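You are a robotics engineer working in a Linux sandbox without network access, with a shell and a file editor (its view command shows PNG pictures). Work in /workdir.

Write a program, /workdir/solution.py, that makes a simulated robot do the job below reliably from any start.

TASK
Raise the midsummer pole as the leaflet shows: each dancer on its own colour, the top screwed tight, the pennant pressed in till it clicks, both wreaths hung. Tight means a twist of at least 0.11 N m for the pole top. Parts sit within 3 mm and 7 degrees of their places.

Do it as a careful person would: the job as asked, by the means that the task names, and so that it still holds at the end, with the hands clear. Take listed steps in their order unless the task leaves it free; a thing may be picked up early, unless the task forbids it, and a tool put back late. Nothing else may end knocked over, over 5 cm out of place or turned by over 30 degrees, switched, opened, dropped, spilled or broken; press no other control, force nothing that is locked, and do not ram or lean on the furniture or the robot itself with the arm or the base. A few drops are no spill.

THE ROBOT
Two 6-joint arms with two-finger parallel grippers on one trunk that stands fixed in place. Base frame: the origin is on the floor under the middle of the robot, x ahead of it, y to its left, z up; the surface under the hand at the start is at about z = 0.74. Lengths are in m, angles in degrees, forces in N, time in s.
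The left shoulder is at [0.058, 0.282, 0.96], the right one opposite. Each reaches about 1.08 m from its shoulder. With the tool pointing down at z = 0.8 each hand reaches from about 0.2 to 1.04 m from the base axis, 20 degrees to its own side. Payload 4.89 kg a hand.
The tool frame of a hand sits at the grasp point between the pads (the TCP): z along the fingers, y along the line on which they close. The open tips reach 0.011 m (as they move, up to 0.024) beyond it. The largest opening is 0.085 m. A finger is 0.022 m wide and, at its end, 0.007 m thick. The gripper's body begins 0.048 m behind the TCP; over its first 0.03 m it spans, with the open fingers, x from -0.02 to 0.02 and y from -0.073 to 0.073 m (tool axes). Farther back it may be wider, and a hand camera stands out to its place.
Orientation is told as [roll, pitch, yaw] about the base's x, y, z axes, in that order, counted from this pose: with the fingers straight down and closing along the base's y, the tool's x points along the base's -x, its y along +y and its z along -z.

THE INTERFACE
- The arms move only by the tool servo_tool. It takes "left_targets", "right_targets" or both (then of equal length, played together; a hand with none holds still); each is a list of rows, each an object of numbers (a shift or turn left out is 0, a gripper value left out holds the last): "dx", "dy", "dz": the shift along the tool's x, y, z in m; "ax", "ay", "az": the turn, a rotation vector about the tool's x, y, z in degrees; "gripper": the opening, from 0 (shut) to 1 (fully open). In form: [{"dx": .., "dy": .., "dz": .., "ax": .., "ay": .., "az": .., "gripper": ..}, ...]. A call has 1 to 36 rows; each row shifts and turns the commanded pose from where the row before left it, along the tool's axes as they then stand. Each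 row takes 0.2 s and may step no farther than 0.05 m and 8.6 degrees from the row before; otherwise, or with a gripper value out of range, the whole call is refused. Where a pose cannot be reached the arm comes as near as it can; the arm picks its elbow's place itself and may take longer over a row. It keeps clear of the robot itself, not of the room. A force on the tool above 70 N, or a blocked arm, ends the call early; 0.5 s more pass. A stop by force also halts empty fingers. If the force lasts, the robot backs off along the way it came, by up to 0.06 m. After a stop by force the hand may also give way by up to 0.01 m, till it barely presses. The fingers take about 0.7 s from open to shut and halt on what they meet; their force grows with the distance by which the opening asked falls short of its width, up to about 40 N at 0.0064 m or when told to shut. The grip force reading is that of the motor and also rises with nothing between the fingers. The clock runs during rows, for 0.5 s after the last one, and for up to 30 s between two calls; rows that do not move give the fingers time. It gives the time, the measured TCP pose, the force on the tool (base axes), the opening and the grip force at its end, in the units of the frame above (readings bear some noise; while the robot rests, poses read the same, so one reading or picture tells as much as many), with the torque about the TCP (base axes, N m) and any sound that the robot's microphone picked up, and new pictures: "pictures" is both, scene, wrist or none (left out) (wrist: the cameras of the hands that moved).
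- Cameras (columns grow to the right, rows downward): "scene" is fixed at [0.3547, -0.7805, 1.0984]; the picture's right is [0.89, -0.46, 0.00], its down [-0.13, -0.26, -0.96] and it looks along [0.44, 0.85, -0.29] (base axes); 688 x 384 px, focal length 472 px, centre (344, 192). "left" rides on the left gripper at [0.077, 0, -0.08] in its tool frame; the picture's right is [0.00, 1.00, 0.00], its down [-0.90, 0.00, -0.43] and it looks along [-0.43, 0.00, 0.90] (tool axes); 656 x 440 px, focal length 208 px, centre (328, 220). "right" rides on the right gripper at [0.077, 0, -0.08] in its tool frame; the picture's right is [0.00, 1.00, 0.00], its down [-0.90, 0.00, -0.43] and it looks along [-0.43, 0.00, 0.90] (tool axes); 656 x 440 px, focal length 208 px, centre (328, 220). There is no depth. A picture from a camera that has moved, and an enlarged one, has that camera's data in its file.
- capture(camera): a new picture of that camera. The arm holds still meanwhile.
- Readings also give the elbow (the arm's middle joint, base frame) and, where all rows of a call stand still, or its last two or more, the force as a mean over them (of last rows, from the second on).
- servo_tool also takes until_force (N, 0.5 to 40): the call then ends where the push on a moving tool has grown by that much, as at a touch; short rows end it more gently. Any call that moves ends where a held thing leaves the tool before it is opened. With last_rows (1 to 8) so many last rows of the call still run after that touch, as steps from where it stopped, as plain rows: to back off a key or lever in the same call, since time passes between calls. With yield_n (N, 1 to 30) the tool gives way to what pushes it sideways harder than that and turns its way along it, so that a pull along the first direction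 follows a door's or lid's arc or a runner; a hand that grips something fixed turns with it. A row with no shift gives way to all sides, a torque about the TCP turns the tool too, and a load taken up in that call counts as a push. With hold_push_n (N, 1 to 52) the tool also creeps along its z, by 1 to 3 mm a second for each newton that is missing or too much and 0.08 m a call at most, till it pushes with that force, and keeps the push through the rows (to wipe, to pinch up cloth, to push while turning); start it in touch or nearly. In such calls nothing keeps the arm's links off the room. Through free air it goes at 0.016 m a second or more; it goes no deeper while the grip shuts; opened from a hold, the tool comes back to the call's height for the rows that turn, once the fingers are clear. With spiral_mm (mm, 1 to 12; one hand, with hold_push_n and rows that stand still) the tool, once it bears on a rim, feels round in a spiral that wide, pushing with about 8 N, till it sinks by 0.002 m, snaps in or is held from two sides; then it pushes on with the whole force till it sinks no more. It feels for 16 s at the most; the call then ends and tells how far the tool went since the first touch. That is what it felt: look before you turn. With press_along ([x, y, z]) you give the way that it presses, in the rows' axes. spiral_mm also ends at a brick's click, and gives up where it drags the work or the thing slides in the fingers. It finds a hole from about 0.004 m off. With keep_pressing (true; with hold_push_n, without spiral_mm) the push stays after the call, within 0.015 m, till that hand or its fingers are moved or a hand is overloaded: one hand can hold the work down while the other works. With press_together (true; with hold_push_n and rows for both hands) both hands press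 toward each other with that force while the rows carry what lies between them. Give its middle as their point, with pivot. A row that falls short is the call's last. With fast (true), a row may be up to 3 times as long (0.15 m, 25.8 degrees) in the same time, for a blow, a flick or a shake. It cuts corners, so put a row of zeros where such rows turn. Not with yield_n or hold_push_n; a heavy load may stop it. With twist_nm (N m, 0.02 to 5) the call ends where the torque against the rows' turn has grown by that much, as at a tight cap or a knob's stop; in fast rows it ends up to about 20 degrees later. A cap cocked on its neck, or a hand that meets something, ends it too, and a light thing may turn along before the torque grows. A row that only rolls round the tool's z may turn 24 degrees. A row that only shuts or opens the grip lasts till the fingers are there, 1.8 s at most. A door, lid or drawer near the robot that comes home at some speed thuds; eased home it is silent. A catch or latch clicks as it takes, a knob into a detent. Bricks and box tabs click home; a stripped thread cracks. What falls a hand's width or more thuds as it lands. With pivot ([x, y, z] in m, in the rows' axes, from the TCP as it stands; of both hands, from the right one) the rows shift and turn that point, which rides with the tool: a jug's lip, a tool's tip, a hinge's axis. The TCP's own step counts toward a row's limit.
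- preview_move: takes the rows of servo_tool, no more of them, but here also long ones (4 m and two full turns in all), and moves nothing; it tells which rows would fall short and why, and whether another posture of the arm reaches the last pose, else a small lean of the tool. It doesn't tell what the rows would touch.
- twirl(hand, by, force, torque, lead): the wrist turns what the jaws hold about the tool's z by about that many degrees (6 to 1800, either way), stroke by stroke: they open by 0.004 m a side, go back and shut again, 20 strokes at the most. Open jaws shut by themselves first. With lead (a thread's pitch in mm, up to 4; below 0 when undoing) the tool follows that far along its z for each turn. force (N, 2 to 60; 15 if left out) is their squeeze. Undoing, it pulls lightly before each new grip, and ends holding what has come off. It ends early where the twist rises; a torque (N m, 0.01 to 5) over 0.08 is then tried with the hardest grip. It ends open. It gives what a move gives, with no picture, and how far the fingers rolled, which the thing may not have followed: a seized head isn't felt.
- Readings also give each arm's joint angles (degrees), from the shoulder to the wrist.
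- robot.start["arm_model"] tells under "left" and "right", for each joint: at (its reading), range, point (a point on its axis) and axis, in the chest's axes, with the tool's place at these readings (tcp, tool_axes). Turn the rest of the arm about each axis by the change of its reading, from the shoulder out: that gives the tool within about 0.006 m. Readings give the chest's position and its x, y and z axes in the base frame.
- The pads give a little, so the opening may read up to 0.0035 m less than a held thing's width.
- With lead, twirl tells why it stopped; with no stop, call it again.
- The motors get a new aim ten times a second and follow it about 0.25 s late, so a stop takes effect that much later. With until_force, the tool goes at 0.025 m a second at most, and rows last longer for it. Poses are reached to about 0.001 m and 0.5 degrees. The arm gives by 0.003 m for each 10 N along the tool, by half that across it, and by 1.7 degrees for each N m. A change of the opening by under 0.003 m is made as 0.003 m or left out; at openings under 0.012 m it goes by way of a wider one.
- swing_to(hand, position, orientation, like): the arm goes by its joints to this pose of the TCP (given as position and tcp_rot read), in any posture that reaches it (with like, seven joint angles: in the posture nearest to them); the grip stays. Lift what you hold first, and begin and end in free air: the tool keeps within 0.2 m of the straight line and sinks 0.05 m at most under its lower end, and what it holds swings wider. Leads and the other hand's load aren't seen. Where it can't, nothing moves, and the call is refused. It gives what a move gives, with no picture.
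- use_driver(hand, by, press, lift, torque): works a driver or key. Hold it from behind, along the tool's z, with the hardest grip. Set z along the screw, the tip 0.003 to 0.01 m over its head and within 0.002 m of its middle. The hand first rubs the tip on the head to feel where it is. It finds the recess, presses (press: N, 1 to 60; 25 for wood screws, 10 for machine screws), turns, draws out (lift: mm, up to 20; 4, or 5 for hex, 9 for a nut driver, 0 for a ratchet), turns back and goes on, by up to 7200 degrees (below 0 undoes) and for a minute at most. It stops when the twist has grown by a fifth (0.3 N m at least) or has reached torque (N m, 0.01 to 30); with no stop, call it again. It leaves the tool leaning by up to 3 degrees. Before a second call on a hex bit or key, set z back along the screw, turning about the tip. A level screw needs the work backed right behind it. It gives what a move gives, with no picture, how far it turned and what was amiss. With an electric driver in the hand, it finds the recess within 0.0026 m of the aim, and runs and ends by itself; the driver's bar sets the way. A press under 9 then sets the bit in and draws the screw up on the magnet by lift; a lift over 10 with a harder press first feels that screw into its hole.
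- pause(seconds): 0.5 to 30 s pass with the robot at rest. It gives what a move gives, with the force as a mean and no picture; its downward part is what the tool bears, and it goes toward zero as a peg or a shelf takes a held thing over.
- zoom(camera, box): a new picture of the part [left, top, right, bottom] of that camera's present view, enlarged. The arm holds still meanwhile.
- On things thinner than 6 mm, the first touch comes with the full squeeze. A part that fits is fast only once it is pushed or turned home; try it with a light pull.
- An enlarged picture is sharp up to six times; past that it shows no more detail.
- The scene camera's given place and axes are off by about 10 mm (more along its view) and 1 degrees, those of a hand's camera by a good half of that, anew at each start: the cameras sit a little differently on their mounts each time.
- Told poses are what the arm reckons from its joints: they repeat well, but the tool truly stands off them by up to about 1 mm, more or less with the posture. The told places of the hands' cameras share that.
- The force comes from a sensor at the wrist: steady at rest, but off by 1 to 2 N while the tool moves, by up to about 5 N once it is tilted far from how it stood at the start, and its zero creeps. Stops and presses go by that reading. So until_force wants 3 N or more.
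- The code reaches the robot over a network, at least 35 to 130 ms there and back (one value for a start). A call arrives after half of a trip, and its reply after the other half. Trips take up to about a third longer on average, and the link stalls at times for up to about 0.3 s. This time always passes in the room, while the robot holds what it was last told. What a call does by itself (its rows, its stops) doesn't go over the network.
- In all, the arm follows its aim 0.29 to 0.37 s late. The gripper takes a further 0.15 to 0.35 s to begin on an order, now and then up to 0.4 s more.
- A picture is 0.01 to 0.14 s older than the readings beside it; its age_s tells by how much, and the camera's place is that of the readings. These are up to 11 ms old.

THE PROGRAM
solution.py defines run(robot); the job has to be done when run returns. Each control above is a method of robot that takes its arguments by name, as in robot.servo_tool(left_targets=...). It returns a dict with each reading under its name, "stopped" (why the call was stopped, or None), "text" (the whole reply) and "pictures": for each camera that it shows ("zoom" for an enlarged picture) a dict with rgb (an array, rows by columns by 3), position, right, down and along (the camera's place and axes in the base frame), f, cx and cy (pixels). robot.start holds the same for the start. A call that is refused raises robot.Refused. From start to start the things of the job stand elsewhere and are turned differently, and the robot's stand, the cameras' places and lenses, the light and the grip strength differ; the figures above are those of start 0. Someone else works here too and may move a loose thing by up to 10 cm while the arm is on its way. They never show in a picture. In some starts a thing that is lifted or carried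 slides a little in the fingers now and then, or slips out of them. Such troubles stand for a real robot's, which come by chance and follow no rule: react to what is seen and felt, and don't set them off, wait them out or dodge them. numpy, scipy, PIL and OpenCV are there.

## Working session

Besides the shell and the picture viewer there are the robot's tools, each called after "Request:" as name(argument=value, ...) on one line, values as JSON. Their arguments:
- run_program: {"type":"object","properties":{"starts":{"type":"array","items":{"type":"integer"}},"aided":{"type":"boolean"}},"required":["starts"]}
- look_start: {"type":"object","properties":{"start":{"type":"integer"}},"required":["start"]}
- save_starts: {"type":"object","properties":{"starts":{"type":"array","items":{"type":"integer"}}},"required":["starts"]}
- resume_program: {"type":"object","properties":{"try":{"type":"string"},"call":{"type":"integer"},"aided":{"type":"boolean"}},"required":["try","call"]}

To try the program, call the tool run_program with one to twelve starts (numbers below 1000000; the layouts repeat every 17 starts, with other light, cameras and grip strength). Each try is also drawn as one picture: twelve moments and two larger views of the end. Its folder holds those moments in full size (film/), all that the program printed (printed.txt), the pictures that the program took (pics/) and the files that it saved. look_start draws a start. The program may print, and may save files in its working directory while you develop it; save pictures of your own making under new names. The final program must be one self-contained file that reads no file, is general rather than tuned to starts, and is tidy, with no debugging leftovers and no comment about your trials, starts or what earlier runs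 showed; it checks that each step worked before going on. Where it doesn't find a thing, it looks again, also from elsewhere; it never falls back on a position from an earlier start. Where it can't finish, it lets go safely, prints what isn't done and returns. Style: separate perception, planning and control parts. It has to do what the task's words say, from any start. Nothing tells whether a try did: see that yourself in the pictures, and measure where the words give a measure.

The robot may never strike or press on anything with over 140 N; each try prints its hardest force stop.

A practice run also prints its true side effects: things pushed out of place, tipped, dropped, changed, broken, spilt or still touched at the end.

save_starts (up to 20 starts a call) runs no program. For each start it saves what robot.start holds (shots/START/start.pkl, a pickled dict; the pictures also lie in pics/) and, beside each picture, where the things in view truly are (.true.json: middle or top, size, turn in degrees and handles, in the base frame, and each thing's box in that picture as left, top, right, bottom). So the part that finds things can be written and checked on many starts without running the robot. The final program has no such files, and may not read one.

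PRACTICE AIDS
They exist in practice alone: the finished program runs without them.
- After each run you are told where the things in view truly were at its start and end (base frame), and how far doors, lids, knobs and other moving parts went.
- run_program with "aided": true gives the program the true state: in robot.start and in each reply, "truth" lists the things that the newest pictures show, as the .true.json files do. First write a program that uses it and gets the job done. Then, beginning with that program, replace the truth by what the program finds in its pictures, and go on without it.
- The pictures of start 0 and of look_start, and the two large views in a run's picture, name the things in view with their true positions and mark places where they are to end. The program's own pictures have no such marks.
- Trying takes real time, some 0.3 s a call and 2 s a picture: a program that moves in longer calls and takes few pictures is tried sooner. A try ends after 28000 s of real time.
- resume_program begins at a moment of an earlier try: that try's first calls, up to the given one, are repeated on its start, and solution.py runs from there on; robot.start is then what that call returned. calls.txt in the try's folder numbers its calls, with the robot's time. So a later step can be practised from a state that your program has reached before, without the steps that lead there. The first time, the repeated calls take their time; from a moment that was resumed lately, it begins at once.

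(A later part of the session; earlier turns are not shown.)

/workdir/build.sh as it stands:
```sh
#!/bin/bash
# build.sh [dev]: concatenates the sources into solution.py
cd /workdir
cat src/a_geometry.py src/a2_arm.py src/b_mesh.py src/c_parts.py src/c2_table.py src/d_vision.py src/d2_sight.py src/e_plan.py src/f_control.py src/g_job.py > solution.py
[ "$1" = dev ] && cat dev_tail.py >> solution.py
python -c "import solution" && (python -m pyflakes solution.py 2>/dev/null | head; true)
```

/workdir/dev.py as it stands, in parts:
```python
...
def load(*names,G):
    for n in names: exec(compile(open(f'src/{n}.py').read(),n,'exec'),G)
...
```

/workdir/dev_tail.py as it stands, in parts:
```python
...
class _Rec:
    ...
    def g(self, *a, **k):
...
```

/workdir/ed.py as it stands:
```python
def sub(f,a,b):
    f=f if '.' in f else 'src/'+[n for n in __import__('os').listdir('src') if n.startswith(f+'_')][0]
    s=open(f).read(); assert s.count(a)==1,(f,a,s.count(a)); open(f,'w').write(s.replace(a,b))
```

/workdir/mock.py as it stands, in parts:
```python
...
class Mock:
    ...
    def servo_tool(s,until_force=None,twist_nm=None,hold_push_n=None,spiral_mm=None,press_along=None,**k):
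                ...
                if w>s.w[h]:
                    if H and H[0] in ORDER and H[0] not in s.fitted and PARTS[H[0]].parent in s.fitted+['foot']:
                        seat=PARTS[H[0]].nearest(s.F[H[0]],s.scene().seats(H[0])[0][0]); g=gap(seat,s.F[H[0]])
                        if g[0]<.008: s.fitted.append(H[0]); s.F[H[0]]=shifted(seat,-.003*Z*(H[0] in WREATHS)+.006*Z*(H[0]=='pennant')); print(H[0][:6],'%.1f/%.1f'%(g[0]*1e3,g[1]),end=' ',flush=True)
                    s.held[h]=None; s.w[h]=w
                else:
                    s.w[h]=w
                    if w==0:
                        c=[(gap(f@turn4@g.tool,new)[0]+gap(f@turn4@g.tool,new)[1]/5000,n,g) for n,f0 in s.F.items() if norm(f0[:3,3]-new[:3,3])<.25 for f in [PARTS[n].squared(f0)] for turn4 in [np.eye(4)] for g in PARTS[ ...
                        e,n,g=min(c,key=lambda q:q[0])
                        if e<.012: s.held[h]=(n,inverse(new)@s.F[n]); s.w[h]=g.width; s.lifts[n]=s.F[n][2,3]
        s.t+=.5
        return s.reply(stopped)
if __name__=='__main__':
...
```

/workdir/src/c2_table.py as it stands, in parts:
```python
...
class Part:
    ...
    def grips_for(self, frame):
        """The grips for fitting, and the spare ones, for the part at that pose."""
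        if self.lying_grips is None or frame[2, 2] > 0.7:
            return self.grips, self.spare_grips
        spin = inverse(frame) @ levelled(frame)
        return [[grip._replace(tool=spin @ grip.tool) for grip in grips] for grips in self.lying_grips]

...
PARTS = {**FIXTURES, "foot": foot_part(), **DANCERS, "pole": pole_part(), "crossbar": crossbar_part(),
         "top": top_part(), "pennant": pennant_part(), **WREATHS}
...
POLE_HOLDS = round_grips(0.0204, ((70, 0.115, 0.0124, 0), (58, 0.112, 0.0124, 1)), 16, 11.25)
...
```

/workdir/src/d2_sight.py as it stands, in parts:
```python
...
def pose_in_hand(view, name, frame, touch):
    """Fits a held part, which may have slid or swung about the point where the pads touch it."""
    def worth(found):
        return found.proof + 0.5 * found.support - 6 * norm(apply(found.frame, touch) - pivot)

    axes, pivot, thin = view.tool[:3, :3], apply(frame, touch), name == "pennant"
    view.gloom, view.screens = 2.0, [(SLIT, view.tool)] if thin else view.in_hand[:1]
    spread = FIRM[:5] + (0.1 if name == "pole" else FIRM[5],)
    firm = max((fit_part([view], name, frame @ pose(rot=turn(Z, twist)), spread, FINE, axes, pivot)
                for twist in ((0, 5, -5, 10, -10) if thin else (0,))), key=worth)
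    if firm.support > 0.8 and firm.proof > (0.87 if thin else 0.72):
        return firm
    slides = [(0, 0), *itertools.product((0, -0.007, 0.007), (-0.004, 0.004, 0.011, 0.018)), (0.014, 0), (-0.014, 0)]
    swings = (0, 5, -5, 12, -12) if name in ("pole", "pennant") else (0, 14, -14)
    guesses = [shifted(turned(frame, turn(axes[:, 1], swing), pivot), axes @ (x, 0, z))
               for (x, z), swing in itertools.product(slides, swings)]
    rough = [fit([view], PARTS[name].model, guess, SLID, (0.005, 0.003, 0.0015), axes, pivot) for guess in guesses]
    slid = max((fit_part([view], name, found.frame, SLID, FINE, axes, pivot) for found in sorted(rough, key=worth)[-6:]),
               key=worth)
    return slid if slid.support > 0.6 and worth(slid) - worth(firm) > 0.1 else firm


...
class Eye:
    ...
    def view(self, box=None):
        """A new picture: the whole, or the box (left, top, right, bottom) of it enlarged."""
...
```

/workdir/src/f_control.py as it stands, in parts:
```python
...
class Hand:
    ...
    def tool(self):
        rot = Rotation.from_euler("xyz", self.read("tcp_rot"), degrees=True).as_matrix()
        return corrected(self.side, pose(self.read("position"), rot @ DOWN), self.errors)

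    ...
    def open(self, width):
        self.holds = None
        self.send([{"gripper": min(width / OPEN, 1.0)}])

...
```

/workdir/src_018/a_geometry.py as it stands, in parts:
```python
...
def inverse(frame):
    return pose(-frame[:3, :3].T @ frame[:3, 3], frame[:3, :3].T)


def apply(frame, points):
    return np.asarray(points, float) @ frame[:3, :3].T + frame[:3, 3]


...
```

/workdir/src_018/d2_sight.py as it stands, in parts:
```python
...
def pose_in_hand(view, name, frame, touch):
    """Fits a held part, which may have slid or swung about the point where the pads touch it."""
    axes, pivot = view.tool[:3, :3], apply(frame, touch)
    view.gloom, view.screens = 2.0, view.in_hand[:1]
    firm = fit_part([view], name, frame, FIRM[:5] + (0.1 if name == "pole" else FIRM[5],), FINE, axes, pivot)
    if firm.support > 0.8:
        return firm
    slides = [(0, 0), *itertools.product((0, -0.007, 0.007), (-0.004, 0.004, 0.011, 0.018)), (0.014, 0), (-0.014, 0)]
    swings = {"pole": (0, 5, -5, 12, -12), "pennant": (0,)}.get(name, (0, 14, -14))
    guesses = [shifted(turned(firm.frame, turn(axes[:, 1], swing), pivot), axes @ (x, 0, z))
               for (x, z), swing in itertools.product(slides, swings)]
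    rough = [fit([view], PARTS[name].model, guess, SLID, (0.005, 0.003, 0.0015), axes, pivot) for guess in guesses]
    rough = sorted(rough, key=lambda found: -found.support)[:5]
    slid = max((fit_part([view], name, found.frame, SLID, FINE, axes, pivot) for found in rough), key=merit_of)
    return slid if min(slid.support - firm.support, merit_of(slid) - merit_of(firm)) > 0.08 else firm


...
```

```bash
cd /workdir && for f in runs/01[5-8]_start*/trace.txt; do if grep -q "slipped" $f; then echo "== $f"; grep -n -B9 -A2 "MISHAP.*slipped" $f | cut -c1-210; fi; done
```

```text
== runs/016_start0/trace.txt
1224-1195 2101.9     ~ seat top sup 0.65 sc 0.90 at [734.3 71.9 924.5] d [-0.2 0.1 -0.0] [-0.1 0.0 -0.0]
1225-1199 2108.4     trim [734.9 70.2 1031.8] ->  err[-0.3 -0.6 -0.3] 0.1
1226-1200 2110.0     feel [0.2 0.2 -23.0]  0.002 -> 1 at[734.5 69.7 1027.3] F[-0.1 -0.3 1.4] M[0.02 0.03 0.03] w6.0
1227-1201 2127.3       !! ['the right tool went since the first touch: [0.0012, 0.0012, 0.0]']
1228-1201 2127.3     spiral [8.0 6.6 -999.9] ->  at[735.5 71.0 1027.6] F[-0.4 -0.2 8.3] M[-0.04 0.05 0.00] w6.0
1229-1203 2130.6     MISHAP the pennant does not go in
1230-1203 2130.6 empty_hands
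1231-1203 2130.6   set_down right  [812.2 -209.5 745.3]
1232-1204 2134.3       !! ['heard: thud', 'stopped in row 15 (right hand): the held thing left the tool; the commanded pose is now the measured one']
1233:1205 2136.3       MISHAP the pennant slipped out of the fingers
1234-1205 2136.3 empty_hands
1235-1205 2136.3 take_stock
== runs/017_start2/trace.txt
123- 126  311.5   grasp left red dancer carry(0.4 left w23 c0.0 tilt0 sp16 goal[687 -31 762])
124- 128  318.9     travel left [916.5 301.6 830.6] ->  lean 0 roll 1
125- 130  320.0     ~ level red dancer sup 0.98 sc 0.97 at [917.0 301.7 740.4] d [0.4 0.1 0.0] [-0.0 0.0 0.0]
126- 132  325.3     feel [-0.0 -0.0 -58.5] 5 -> 0 at[917.5 302.0 771.5] F[0.4 0.1 0.4] M[-0.02 0.05 -0.01] w39.2
127- 133  326.6     shut ->  at[917.5 302.0 771.4] F[0.4 0.1 0.6] M[0.00 0.04 -0.01] w23.7
128- 133  326.6   lift left red dancer 
129- 134  329.0     feel [0.0 0.0 30.0] 12 -> 0 at[916.6 302.2 801.6] F[0.4 0.7 -0.3] M[-0.09 0.04 -0.01] w23.7
130- 134  329.0   insert left  [687.5 -31.2 794.1]
131- 135  335.5       !! ['stopped in row 28 (left hand): the held thing left the tool; the commanded pose is now the measured one']
132: 136  337.6       MISHAP the red dancer slipped out of the fingers
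133- 136  337.6 empty_hands
134- 136  337.6 take_stock
== runs/018_start28/trace.txt
69-  61  196.2   grasp left yellow dancer carry(0.1 left w23 c0.0 tilt0 sp16 goal[762 -22 762])
70-  62  201.8     travel left [719.6 209.3 830.4] ->  lean 0 roll -6
71-  64  203.6     ~ level yellow dancer sup 0.99 sc 0.98 at [719.3 209.4 740.2] d [-0.4 0.0 0.0] [-0.0 0.1 0.0]
72-  66  209.1     feel [-0.0 0.0 -58.5] 5 -> 0 at[720.4 208.9 771.9] F[0.1 -0.2 0.2] M[0.01 0.01 0.00] w38.8
73-  67  210.6     shut ->  at[720.5 208.9 771.7] F[0.2 -0.2 0.2] M[0.00 0.02 0.01] w22.8
74-  67  210.6   lift left yellow dancer 
75-  68  212.9     feel [0.0 0.0 30.0] 12 -> 0 at[720.4 208.9 800.7] F[-0.4 -0.6 -0.5] M[0.08 -0.05 -0.01] w22.8
76-  68  212.9   insert left  [762.5 -21.6 793.9]
77-  69  216.2       !! ['stopped in row 12 (left hand): the held thing left the tool; the commanded pose is now the measured one']
78:  70  218.2       MISHAP the yellow dancer slipped out of the fingers
79-  70  218.2 empty_hands
80-  70  218.2 take_stock
--
385- 452  929.4   grasp right pennant carry(2.5 right w6 c0.0 tilt0 sp16 goal[719 9 964])
386- 454  940.2     travel right [813.3 -159.3 847.5] ->  lean 2 roll -0
387- 456  941.5     ~ level pennant sup 0.98 sc 0.90 at [810.2 -160.1 746.1] d [0.6 -0.2 0.0] [-0.0 -0.1 0.2]
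388- 458  946.5     feel [-1.9 -0.3 -54.0] 5 -> 0 at[812.5 -159.8 793.2] F[-0.5 -0.3 0.2] M[0.08 -0.05 0.08] w21.7
389- 459  948.0     shut ->  at[812.4 -159.9 793.4] F[-0.3 -0.1 0.3] M[0.00 -0.07 0.08] w6.1
390- 459  948.0   lift right pennant 
391- 460  950.4     feel [0.0 0.0 31.0] 12 -> 0 at[812.5 -159.8 824.6] F[-0.5 -0.1 -0.7] M[0.05 -0.07 0.02] w6.1
392- 460  950.4   insert right  [718.6 9.1 1011.3]
393- 461  954.6       !! ['heard: thud', 'stopped in row 18 (right hand): the held thing left the tool; the commanded pose is now the measured one']
394: 462  956.7       MISHAP the pennant slipped out of the fingers
395- 462  956.7 empty_hands
396- 462  956.7 take_stock
```

```bash
cd /workdir && python - <<'E'
import pickle,numpy as np
for r,c,side in (('016_start0',1204,'right'),('017_start2',135,'left'),('018_start28',69,'left'),('018_start28',461,'right')):
    L=pickle.load(open(f'runs/{r}/log.pkl','rb'))['log']
    for i in range(c-3,c+1):
        n,k,o=L[i]
        if side+'_position' in o: print(r,i,n,len(k.get(side+'_targets',[])),o['time'],o[side+'_position'],o[side+'_opening'],o.get('stopped'))
    print()
E
grep -n -A30 "slipped" runs/017_start2/trace.txt | grep -E "find|carry|MISHAP" | cut -c1-200;  grep -n -A40 "slipped" runs/018_start28/trace.txt | grep -E "find|carry|MISHAP" | cut -c1-200; grep -n -A40 "slipped" runs/016_start0/trace.txt | grep -E "find|carry|MISHAP" | cut -c1-200
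```

```text
016_start0 1201 servo_tool 7 2129.4 [0.7359, 0.0705, 1.0379] 0.006 None
016_start0 1202 servo_tool 2 2130.6 [0.7356, 0.0718, 1.0426] 0.006 None
016_start0 1203 servo_tool 24 2134.3 [0.7957, -0.162, 0.909] 0.0 stopped in row 15 (right hand): the held thing left the tool; the commanded pose is now the measured one
016_start0 1204 pause 0 2136.3 [0.7958, -0.1624, 0.9089] 0.0 None

017_start2 132 servo_tool 1 326.6 [0.9175, 0.302, 0.7714] 0.0237 None
017_start2 133 servo_tool 8 329.0 [0.9166, 0.3022, 0.8016] 0.0237 None
017_start2 134 servo_tool 36 335.5 [0.6878, 0.0428, 0.8629] 0.0 stopped in row 28 (left hand): the held thing left the tool; the commanded pose is now the measured one
017_start2 135 pause 0 337.6 [0.6877, 0.0432, 0.8629] 0.0 None

018_start28 66 servo_tool 1 210.6 [0.7205, 0.2089, 0.7717] 0.0228 None
018_start28 67 servo_tool 8 212.9 [0.7204, 0.2089, 0.8007] 0.0228 None
018_start28 68 servo_tool 20 216.2 [0.7583, 0.01, 0.8645] 0.0 stopped in row 12 (left hand): the held thing left the tool; the commanded pose is now the measured one
018_start28 69 pause 0 218.2 [0.7583, 0.0102, 0.8645] 0.0 None

018_start28 458 servo_tool 1 948.0 [0.8124, -0.1599, 0.7934] 0.0061 None
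018_start28 459 servo_tool 8 950.4 [0.8125, -0.1598, 0.8246] 0.0061 None
018_start28 460 servo_tool 29 954.6 [0.7221, -0.1435, 1.046] 0.0 stopped in row 18 (right hand): the held thing left the tool; the commanded pose is now the measured one
018_start28 461 pause 0 956.7 [0.7222, -0.1435, 1.0459] 0.0 None

132: 136  337.6       MISHAP the red dancer slipped out of the fingers
141- 153  364.6     ~ find foot sup 0.73 sc 0.94 at [740.6 -30.5 756.5] yaw 90 zz 1.00
143- 153  364.6     ~ find red dancer sup 0.68 sc 0.96 at [736.6 154.6 751.4] yaw -147 zz -0.04
144- 153  364.6 fit_in white dancer carry(1.1 left w23 c0.7 tilt15 sp16 goal[783 1 762])
145- 153  364.6   grasp left white dancer carry(1.1 left w23 c0.7 tilt15 sp16 goal[783 1 762])
162- 177  413.1 fit_in red dancer carry(3.4 left w23 c3.0 tilt45 sp16 goal[687 -31 762])
78:  70  218.2       MISHAP the yellow dancer slipped out of the fingers
87-  86  244.5     ~ find foot sup 0.94 sc 0.98 at [719.4 8.5 756.3] yaw 91 zz 1.00
90-  86  244.5     ~ find yellow dancer sup 0.67 sc 0.97 at [805.0 105.7 751.2] yaw -170 zz -0.04
91-  86  244.5 set_aside yellow dancer carry(5.5 left w23 c1.0 tilt90 sp16 goal[736 236 752])
92-  86  244.5   grasp left yellow dancer carry(5.5 left w23 c1.0 tilt90 sp16 goal[736 236 752])
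104- 101  292.8 fit_in blue dancer carry(0.1 left w23 c0.0 tilt0 sp16 goal[704 -42 762])
105- 101  292.8   grasp left blue dancer carry(0.1 left w23 c0.0 tilt0 sp16 goal[704 -42 762])
394: 462  956.7       MISHAP the pennant slipped out of the fingers
403- 476  978.1     ~ find foot sup 0.63 sc 0.89 at [719.2 8.2 756.3] yaw 91 zz 1.00
405- 476  978.1     ~ find pennant sup 0.66 sc 0.93 at [704.0 -135.0 743.8] yaw 40 zz 0.02
1233:1205 2136.3       MISHAP the pennant slipped out of the fingers
1242-1219 2156.7     ~ find foot sup 0.67 sc 0.90 at [733.6 71.6 756.4] yaw -6 zz 1.00
1244-1219 2156.7     ~ find pennant None
1252-1238 2198.0     ~ find pennant None
1253-1238 2198.0   MISHAP not found: pennant
1262-1252 2225.9     ~ find foot sup 0.67 sc 0.90 at [733.7 71.6 756.4] yaw -6 zz 1.00
1268-1252 2225.9     ~ find red dancer sup 0.40 sc 0.73 at [746.4 120.9 766.3] yaw 0 zz 1.00
1269-1252 2225.9     ~ find pennant None
1270-1252 2225.9     ~ find white dancer sup 0.59 sc 0.84 at [769.8 31.7 766.3] yaw 0 zz 1.00
```

```bash
cd /workdir && ls runs/016_start0 | head; ls runs/016_start0/pics | tail -30; cat mont.py; cat vf.py | head -50
```

```text
calls.txt
film
film.png
log.pkl
pics
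printed.txt
solution.py
trace.txt
795_left.json
795_left.png
798_zoom.json
798_zoom.png
799_zoom.json
799_zoom.png
806_zoom.json
806_zoom.png
913_zoom.json
913_zoom.png
914_right.json
914_right.png
916_zoom.json
916_zoom.png
917_right.json
917_right.png
921_zoom.json
921_zoom.png
922_left.json
922_left.png
924_zoom.json
924_zoom.png
925_left.json
925_left.png
928_zoom.json
928_zoom.png
929_zoom.json
929_zoom.png
935_zoom.json
935_zoom.png
import sys
from PIL import Image, ImageDraw
def mont(files,out,cols=3,scale=1.0,label=True):
    ims=[Image.open(f).convert('RGB') if isinstance(f,str) else Image.fromarray(f) for f in files]
    ims=[m.resize((int(m.width*scale),int(m.height*scale)),Image.LANCZOS) if scale!=1 else m for m in ims]
    w=max(m.width for m in ims);h=max(m.height for m in ims)
    W=Image.new('RGB',(w*cols,h*((len(ims)+cols-1)//cols)))
    for i,m in enumerate(ims):
        if label and isinstance(files[i],str): ImageDraw.Draw(m).text((3,3),files[i].split('/')[-1],fill=(255,0,255))
        W.paste(m,(w*(i%cols),h*(i//cols)))
    W.save(out)
if __name__=='__main__':
    mont(sys.argv[3:],'tmp/m.png',int(sys.argv[1]),float(sys.argv[2]))
# offline access to the fits of a run:  vf.py RUN call[:index] ...
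import sys,glob,pickle,numpy as np,cv2
from PIL import Image
from mont import mont
np.set_printoptions(precision=2,suppress=True,linewidth=160)
G=globals()
for _n in 'a_geometry a2_arm b_mesh c_parts c2_table d_vision d2_sight e_plan'.split(): exec(compile(open(f'/workdir/src/{_n}.py').read(),_n,'exec'),G)
from dev import overlay
class Run:
    def __init__(s,name):
        s.dir=glob.glob(f'/workdir/runs/{name}*')[0] if '_' not in name else f'/workdir/runs/{name}'; s.name=name
        vars(s).update(pickle.load(open(s.dir+'/log.pkl','rb'))); s.files={}
        fs=sorted(glob.glob(s.dir+'/pics/*.png'),key=lambda f:int(f.split('/')[-1].split('_')[0])); fs=[f for f in fs if not f.split('/')[-1].startswith('000_')]
        cs=[i for i,e in enumerate(s.log) if e[0] in('zoom','capture')]; s.files=dict(zip(cs[::-1],fs[::-1]))
    def state(s,call):
        return next(e[2] for e in s.log[call::-1] if 'left_opening' in e[2])
    def view(s,call):
        name,k,out=s.log[call]; side=k['camera']; pic=dict(list(out['pictures'].values())[0]); pic['rgb']=np.array(Image.open(s.files[call]).convert('RGB'))
        st=s.state(call); tool=pose(st[side+'_position'],Rotation.from_euler('xyz',st[side+'_tcp_rot'],degrees=True).as_matrix()@DOWN)
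        if hasattr(s,'errors'): tool=corrected(side,tool,s.errors[side])
        v=View(pic,tool@s.mounts[side],s.colours[side]); v.tool=tool; v.side=side; v.in_hand=[(fingers_model(st[side+'_opening']),tool)]; v.screens=v.in_hand; v.raw=pic['rgb']
        return v
    def of(s,f):
        v=s.view(f['call']); v.screens=v.in_hand+[(PARTS[n].model,T) for n,T in f['screens'] if n]; return v
    def at(s,call): return [f for f in s.fits if f['call']==call]
def show(v,name,frame,reach=None,gamma=.6):
    keep=v.rgb; v.rgb=np.clip(keep,0,9)**gamma; v2=v.blurred
    img=overlay(G,v,[(PARTS[name].model,frame)],1,None,None); v.rgb=keep
    if reach:
        _,e,_,me=match(v,PARTS[name].model,frame,reach)
        for u in e[me>0]: cv2.circle(img,(int(u[0]),int(u[1])),1,(0,255,255),-1)
    return img
if __name__=='__main__':
    ims=[]
    for a in sys.argv[1:]:
        if 'start' in a: R=Run(a); continue
        c,_,i=a.partition(':'); fs=R.at(int(c)-1)      # numbers as in trace.txt
        if not fs: ims.append(R.view(int(c)-1).raw); continue
        f=fs[int(i or 0)]; ims.append(show(R.of(f),f['name'],f['out'],.001))
    mont(ims,'/workdir/tmp/m.png',2 if len(ims)<5 else 3,1 if len(ims)<5 else .75)
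```

```bash
cd /workdir && python vf.py 016_start0 1208 1212 1215 1218 2>&1 | tail -3; ls runs/016_start0/film
```

```text
    name,k,out=s.log[call]; side=k['camera']; pic=dict(list(out['pictures'].values())[0]); pic['rgb']=np.array(Image.open(s.files[call]).convert('RGB'))
                                 ~^^^^^^^^^^
KeyError: 'camera'
00_0s.png
01_63s.png
02_124s.png
03_239s.png
04_387s.png
05_603s.png
06_973s.png
07_1200s.png
08_1479s.png
09_1818s.png
10_2245s.png
11_2741s.png
```

View /workdir/runs/016_start0/film.png

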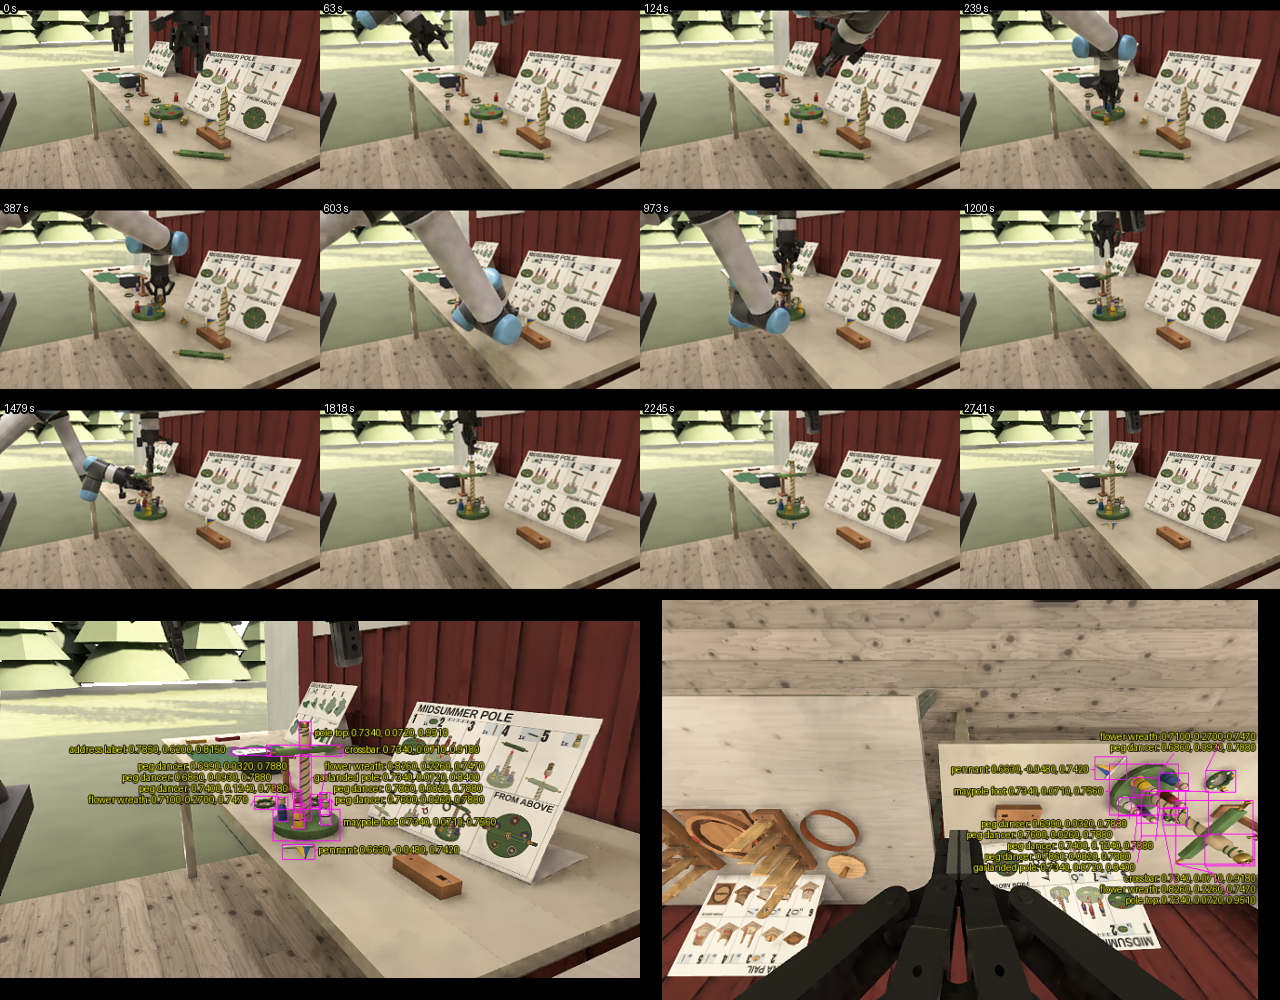

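```bash
cd /workdir && export OMP_NUM_THREADS=1 OPENBLAS_NUM_THREADS=1 && ./build.sh dev && (timeout 560 python mock.py 3 drop:pennant > tmp/m1.txt 2>&1 &  timeout 560 python pl.py 1 3 5 8 9 13 15 7 0 2 4 6 10 11 12 14 16 > tmp/m2.txt 2>&1; wait); cat tmp/m1.txt tmp/m2.txt
```

```text
white  0.2/0.2 blue d 0.2/0.1 red da 0.2/0.1 yellow 0.1/0.1 purple 0.2/0.0 pole 0.6/6.0 crossb 0.3/0.3 top 0.1/0.2 Mishap: the pennant slipped out of the fingers
pennan 1.4/15.0 Mishap: the pennant does not go in
Mishap: the pennant does not go back
Not done: fitting the pennant, fitting the left wreath, fitting the right wreath, pressing the pennant home
at ['357', '475', '480']
sim 827 cpu 150 calls 486
facing [1, 0, 0, 0, 0] fitted 9 screwed 1335
1 ^crossbar:r0.6w20(0,0) foot720,20,-90 purple:l2.4w23(30,30) ^top:r4.3w26(46,48) ^right:l2.1w56(0,0) holdr0.5 t19
3 ^crossbar:l3.8w20(0,0) foot770,-50,90 top:r4.0w26(8,86) holdl0.5 t16
5 foot720,20,-90 ^left:l4.4w14(0,0) ^right:l1.6w56(0,0) top:r3.7w26(8,86) holdr0.5 t17
8 foot730,-10,-90 blue:l2.1w23(30,30) ^top:l7.9w26(32,32) ^left:l5.6w56(30,30) ^right:l1.8w56(0,0) top:l3.7w26(8,86) holdr0.5 t21
9 foot750,0,90 ^crossbar:r5.7w20(0,0) top:r4.3w26(46,48) holdr0.5 t20
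13 foot720,0,-90 top:r4.2w26(8,86) holdr0.5 t14
15 foot720,20,-100 ^right:l4.1w56(20,20) top:r3.8w26(46,48) holdl0.5 left:l3.6w56(20,66) t17
7 foot740,-30,-90 white:l1.8w23(30,30) ^top:r7.1w26(12,12) top:l3.8w26(8,86) holdr0.5 t16
0 foot710,70,90 ^left:l2.4w56(0,0) top:l4.2w26(8,86) holdr0.5 t21
2 foot740,-30,100 ^top:l5.8w26(8,8) ^right:l6.5w56(30,30) top:l3.8w26(8,86) holdl0.5 t34
4 ^yellow:l0.2w23(0,0) foot780,-50,90 ^left:l2.3w56(10,10) top:r4.6w26(8,86) holdl0.5 t22
6 foot710,70,80 top:r4.4w26(8,86) holdl0.5 t19
10 foot750,0,80 top:l6.3w26(46,48) holdl0.5 left:l4.9w56(10,76) t13
11 foot720,10,90 ^top:r7.6w55(15,15) top:r3.9w26(8,86) holdr0.5 t15
12 ^blue:r0.2w23(0,0) foot720,-10,90 ^left:l4.8w56(10,10) ^right:l1.7w56(0,0) top:r6.4w26(46,48) holdl0.5 pennant:r3.5w6(0,0) t21
14 foot780,-50,-90 ^blue:r6.3w18(42,42) top:r4.0w26(8,86) holdl0.5 left:l3.9w56(20,66) t16
16 ^crossbar:l3.0w20(0,0) foot740,-60,-90 white:l1.8w23(30,30) ^top:r8.2w26(12,12) ^left:l3.0w56(10,10) ^right:l2.8w56(10,10) top:r4.1w26(8,86) holdr0.5 t27
```

```bash
cd /workdir && grep -n -A75 "slipped" tmp/mock3/trace.txt | cut -c1-190 | grep -v "trim" | head -70
```

```text
342: 357  630.3       MISHAP the pennant slipped out of the fingers
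343- 357  630.3 empty_hands
344- 357  630.3 take_stock
345- 357  630.3   survey 
346- 358  634.4     travel right [700.0 -330.0 1100.0] ->  lean 16 roll -4
347- 361  637.7     travel right [700.0 -70.0 1100.0] ->  lean 16 roll 19
348- 365  644.9     travel left [700.0 190.0 1100.0] ->  lean 16 roll -9
349- 368  648.4     travel left [700.0 470.0 1100.0] ->  lean 16 roll 18
350- 370  648.4   forget_moved 
351- 370  648.4     ~ find foot sup 0.70 sc 0.86 at [770.1 -49.4 757.2] yaw 90 zz 1.00
352- 370  648.4   seek   
353- 370  648.4     ~ find pennant sup 0.86 sc 0.95 at [855.3 -205.2 744.7] yaw 112 zz 0.02
354- 370  648.4 fit_in pennant carry(6.9 right w6 c3.0 tilt90 sp8 goal[769 -49 965])
355- 370  648.4   grasp right pennant carry(6.9 right w6 c3.0 tilt90 sp8 goal[769 -49 965])
356- 372  656.0     travel right [849.9 -233.1 817.0] ->  lean 1 roll -18
357- 374  657.3     ~ level pennant sup 1.00/1.00 sc 0.99 at [835.0 -240.0 744.2] d [0.3 -1.0 -0.0] [0.0 0.0 0.2]
358- 376  662.1     feel [0.8 0.3 -50.0] 5 -> 0 at[850.9 -233.6 767.1] F[0.0 0.0 0.0] M[0.00 0.00 0.00] w14.0
359- 377  663.4     shut ->  at[850.9 -233.6 767.1] F[0.0 0.0 0.0] M[0.00 0.00 0.00] w6.0
360- 377  663.4   lift right pennant 
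361- 378  665.5     feel [0.0 0.0 31.0] 12 -> 0 at[851.0 -233.6 798.1] F[0.0 0.0 0.0] M[0.00 0.00 0.00] w6.0
362- 378  665.5   insert right  [747.5 -54.8 982.1]
363- 379  672.2     travel right [747.4 -54.8 1022.1] ->  lean 90 roll 0
364- 380  672.2     ~ hand pennant sup 0.22/0.57 sc 0.06 at [769.2 -48.8 1004.8] d [0.0 0.1 0.0] [10.0 0.0 -0.0]
365- 381  672.2     ~ level foot sup 0.00/0.00 sc 0.00 at [770.1 -49.4 741.1] d [0.0 0.0 0.0] [0.0 0.0 0.0]
366- 383  673.9     ~ hand pennant sup 0.17/0.55 sc 0.06 at [769.2 -48.8 993.8] d [-0.0 0.1 0.0] [5.0 0.0 0.0]
367- 384  673.9     ~ seat top sup 0.91/0.94 sc 0.96 at [768.9 -49.5 925.1] d [-0.6 -0.7 0.0] [0.2 0.2 0.0]
369- 386  678.1     feel [0.0 0.1 -17.0] 4 0.002 -> 1 at[747.0 -55.6 983.4] F[0.0 0.0 0.0] M[0.00 0.00 0.00] w6.0
370- 389  681.9   ~ seat pennant sup 0.64/0.52 sc 0.77 at [770.4 -49.2 970.7] d [1.6 0.5 -0.0] [-0.3 0.0 -0.1]
371- 389  681.9 fit_in pennant carry(0.7 right w6 c0.0 tilt0 sp16 goal[769 -50 965])
372- 389  681.9   grasp right pennant carry(0.7 right w6 c0.0 tilt0 sp16 goal[769 -50 965])
373- 390  687.8     travel right [770.5 -49.1 1072.2] ->  lean 0 roll 93
374- 392  689.1     ~ level pennant sup 0.30/0.49 sc 0.42 at [769.8 -49.5 970.7] d [-0.6 -0.3 0.0] [0.0 -0.0 -1.1]
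375- 392  689.1     ~ level pennant sup 0.97/0.99 sc 0.99 at [769.7 -49.4 970.7] d [-7.7 -0.3 0.0] [0.0 0.0 -15.1]
376- 392  689.1     ~ level pennant sup 0.96/0.98 sc 0.99 at [769.7 -49.4 970.7] d [-4.2 -6.3 0.0] [0.0 0.0 -15.1]
377- 392  689.1     ~ level pennant sup 0.11/0.20 sc 0.36 at [767.8 -42.7 970.7] d [0.9 0.4 -0.0] [0.0 -0.0 -0.3]
378- 392  689.1     ~ level pennant sup 0.30/0.48 sc 0.43 at [769.8 -49.5 970.7] d [6.4 -0.3 0.0] [0.0 -0.0 -0.9]
379- 392  689.1     ~ level pennant sup 0.97/0.99 sc 0.99 at [769.7 -49.4 970.7] d [2.7 5.8 0.0] [0.0 0.0 -15.1]
380- 392  689.1     ~ level pennant sup 0.97/0.99 sc 0.99 at [769.7 -49.5 970.7] d [-4.2 5.8 0.0] [0.0 0.0 -15.1]
381- 392  689.1 fit_in pennant carry(0.7 right w6 c0.0 tilt0 sp16 goal[769 -50 965])
382- 392  689.1   grasp right pennant carry(0.7 right w6 c0.0 tilt0 sp16 goal[769 -50 965])
383- 393  691.4     travel right [769.8 -49.4 1072.2] ->  lean 0 roll 108
384- 395  692.7     ~ level pennant sup 0.98/0.94 sc 0.97 at [769.7 -49.5 970.7] d [0.0 -0.1 0.0] [0.0 -0.0 0.1]
385- 397  697.1     feel [-0.0 0.0 -54.0] 5 -> 0 at[769.7 -49.4 1018.2] F[0.0 0.0 0.0] M[0.00 0.00 0.00] w22.0
386- 398  698.4     shut ->  at[769.7 -49.4 1018.2] F[0.0 0.0 0.0] M[0.00 0.00 0.00] w6.0
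387- 398  698.4   lift right pennant 
388- 399  700.5     feel [0.0 0.0 31.0] 12 -> 0 at[769.7 -49.5 1049.2] F[0.0 0.0 0.0] M[0.00 0.00 0.00] w6.0
389- 399  700.5   insert right  [768.9 -50.0 1012.2]
390- 400  702.6     travel right [768.8 -50.1 1052.2] ->  lean 0 roll 108
391- 401  702.6     ~ hand pennant sup 0.97/0.92 sc 0.62 at [768.9 -49.8 1004.7] d [0.1 0.0 -0.0] [-0.0 -0.0 0.0]
392- 402  702.6     ~ level foot sup 1.00/1.00 sc 1.00 at [770.4 -49.5 741.1] d [0.2 -0.0 0.0] [-0.1 -0.0 0.0]
393- 404  704.3     ~ hand pennant sup 0.96/0.91 sc 0.62 at [769.1 -49.6 993.9] d [-0.0 0.0 -0.0] [-0.0 0.0 -0.0]
394- 405  704.3     ~ seat top sup 0.98/0.98 sc 0.97 at [769.9 -49.0 925.2] d [0.9 0.4 0.0] [0.1 -0.1 -0.0]
396- 407  708.5     feel [0.0 0.1 -17.0] 4 0.002 -> 0 at[769.7 -49.3 1013.3] F[0.0 0.0 0.0] M[0.00 0.00 0.00] w6.0
397- 410  711.7     ~ hand pennant sup 0.96/0.92 sc 0.62 at [769.8 -49.3 993.9] d [0.0 -0.0 -0.0] [0.0 0.0 0.0]
398- 411  711.7     ~ seat top sup 0.94/0.94 sc 0.97 at [769.8 -48.9 925.2] d [-0.1 0.1 0.0] [0.1 -0.0 0.0]
400- 413  715.9     feel [0.0 0.1 -17.0] 4 0.002 -> 0 at[769.6 -48.3 1013.3] F[0.0 0.0 0.0] M[0.00 0.00 0.00] w6.0
401- 416  719.7     ~ hand pennant sup 0.97/0.92 sc 0.62 at [769.7 -49.2 993.9] d [0.1 0.0 -0.0] [-0.0 -0.0 -0.0]
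402- 417  719.7     ~ seat top sup 0.98/0.98 sc 0.97 at [769.8 -48.7 925.2] d [0.0 0.2 0.0] [0.1 -0.0 -0.0]
404- 419  723.9     feel [0.0 0.2 -17.0] 4 0.002 -> 0 at[769.6 -50.5 1013.2] F[0.0 0.0 0.0] M[0.00 0.00 0.00] w6.0
405- 422  727.7     ~ hand pennant sup 0.97/0.92 sc 0.62 at [769.7 -49.3 993.7] d [0.1 0.0 -0.0] [-0.0 -0.0 0.1]
406- 423  727.7     ~ seat top sup 0.94/0.94 sc 0.97 at [769.8 -48.7 925.2] d [-0.0 -0.1 0.0] [0.2 0.1 0.0]
408- 425  731.9     feel [0.0 0.2 -17.0] 4 0.002 -> 0 at[769.7 -49.6 1013.3] F[0.0 0.0 0.0] M[0.00 0.00 0.00] w6.0
409- 428  735.1     ~ hand pennant sup 0.97/0.92 sc 0.62 at [769.8 -49.5 993.9] d [0.0 0.0 -0.0] [-0.0 0.0 -0.0]
410- 429  735.1     ~ seat top sup 0.94/0.92 sc 0.96 at [769.8 -48.6 925.2] d [-0.0 0.1 0.0] [0.2 0.1 0.0]
412- 431  739.3     feel [0.0 0.3 -17.0] 4 0.002 -> 0 at[770.8 -49.8 1013.3] F[0.0 0.0 0.0] M[0.00 0.00 0.00] w6.0
413- 434  743.1     ~ hand pennant sup 0.96/0.92 sc 0.62 at [769.8 -49.6 993.9] d [0.0 -0.0 -0.0] [0.0 0.0 0.0]
414- 435  743.1     ~ seat top sup 0.94/0.89 sc 0.97 at [769.8 -48.5 925.2] d [-0.1 0.1 0.0] [0.2 0.1 0.0]
416- 437  747.3     feel [-0.0 0.3 -17.0] 4 0.002 -> 0 at[768.7 -49.9 1013.3] F[0.0 0.0 0.0] M[0.00 0.00 0.00] w6.0
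417- 440  751.1     ~ hand pennant sup 0.97/0.92 sc 0.62 at [769.9 -49.6 993.9] d [0.1 0.0 -0.0] [-0.0 -0.0 -0.0]
```

```bash
cd /workdir && export OMP_NUM_THREADS=1 OPENBLAS_NUM_THREADS=1 && python - <<'E'
from ed import sub
sub('d2','''    axes, pivot, thin = view.tool[:3, :3], apply(frame, touch), name == "pennant"
''','''    axes, pivot = view.tool[:3, :3], apply(frame, touch)
    thin = name == "pennant" and abs(frame[:3, 1] @ axes[:, 1]) > 0.7
''')
sub('mock.py','''                        if e<.012: s.held[h]=(n,inverse(new)@s.F[n]); s.w[h]=g.width; s.lifts[n]=s.F[n][2,3]''','''                        if e<.012:
                            s.held[h]=(n,inverse(new)@s.F[n]); s.w[h]=g.width; s.lifts[n]=s.F[n][2,3]
                            if n=='pennant' and n in s.fitted: s.fitted.remove(n)''')
sub('mock.py','''for g in PARTS[n].grips+PARTS[n].spare_grips+POLE_HOLDS''','''for g in sum(PARTS[n].grips_for(f),[])+POLE_HOLDS''')
E
./build.sh dev && (timeout 560 python mock.py 3 drop:pennant > tmp/m1.txt 2>&1 &  timeout 560 python mock.py 13 drop:pole drop:top > tmp/m2.txt 2>&1; wait); cat tmp/m1.txt tmp/m2.txt; grep "hand pennant" tmp/mock3/trace.txt; grep -E "hand pole|carry.*pole|pole carry" tmp/mock13/trace.txt
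```

```text
white  0.2/0.2 blue d 0.2/0.1 red da 0.2/0.1 yellow 0.1/0.1 purple 0.2/0.0 pole 0.6/6.0 crossb 0.3/0.3 top 0.1/0.2 Mishap: the pennant slipped out of the fingers
pennan 1.4/15.0 pennan 1.1/0.2 left w 4.3/0.6 right  5.2/1.2 The pole stands.
at ['357']
sim 831 cpu 160 calls 484
facing [1, 0, 0, 0, 0] fitted 11 screwed 1335
purple 0.2/0.1 white  0.1/0.1 red da 0.2/0.1 yellow 0.1/0.1 blue d 0.2/0.1 Mishap: the pole slipped out of the fingers
pole 0.5/0.4 crossb 0.2/0.3 Mishap: the top slipped out of the fingers
top 0.1/0.2 pennan 1.0/0.2 left w 3.7/0.4 right  3.9/0.7 The pole stands.
at ['236', '314']
sim 857 cpu 176 calls 488
facing [0, 0, 0, 0, 0] fitted 11 screwed 1335
 380  672.2     ~ hand pennant sup 0.96/0.95 sc 0.97 at [769.2 -48.8 1004.8] d [-0.0 0.0 0.0] [-0.0 0.0 0.0]
 383  673.9     ~ hand pennant sup 0.95/0.95 sc 0.97 at [769.2 -48.8 993.8] d [-0.0 0.0 0.0] [-0.0 0.0 0.0]
 401  702.6     ~ hand pennant sup 0.96/0.91 sc 0.62 at [768.6 -49.8 1004.7] d [0.0 0.0 0.0] [0.0 0.0 -0.0]
 404  704.3     ~ hand pennant sup 0.96/0.92 sc 0.61 at [768.7 -49.6 993.7] d [0.0 0.1 -0.0] [-0.1 0.0 -0.0]
 226  380.6 fit_in pole carry(0.1 right w20 c0.0 tilt0 sp16 goal[720 -0 745])
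 226  380.6   grasp right pole carry(0.1 right w20 c0.0 tilt0 sp16 goal[720 -0 745])
 249  419.2 set_aside pole carry(8.3 right w20 c3.0 tilt90 sp16 goal[641 328 752])
 249  419.2   grasp right pole carry(8.3 right w20 c3.0 tilt90 sp16 goal[641 328 752])
 259  442.2     ~ hand pole sup 0.75/0.73 sc 0.88 at [641.3 328.0 777.3] d [0.2 0.0 0.0] [-0.3 0.0 -0.0]
 264  449.2 fit_in pole carry(1.9 left w20 c1.5 tilt75 sp16 goal[720 -1 745])
 264  449.2   grasp left pole carry(1.9 left w20 c1.5 tilt75 sp16 goal[720 -1 745])
 274  474.6     ~ hand pole sup 0.73/0.70 sc 0.85 at [720.1 -0.1 826.1] d [0.2 0.3 -0.2] [-0.5 0.1 -0.1]
 277  476.7     ~ hand pole sup 0.74/0.78 sc 0.70 at [719.8 -0.1 776.2] d [0.2 0.1 -0.7] [0.5 0.2 0.2]
 346  596.6   grasp right pole carry(0.5 right w20 c0.0 tilt70 sp16 goal[720 -0 745])
```

```bash
cd /workdir && rm -rf src_019 && cp -r src src_019
```

```text
(no output)
```

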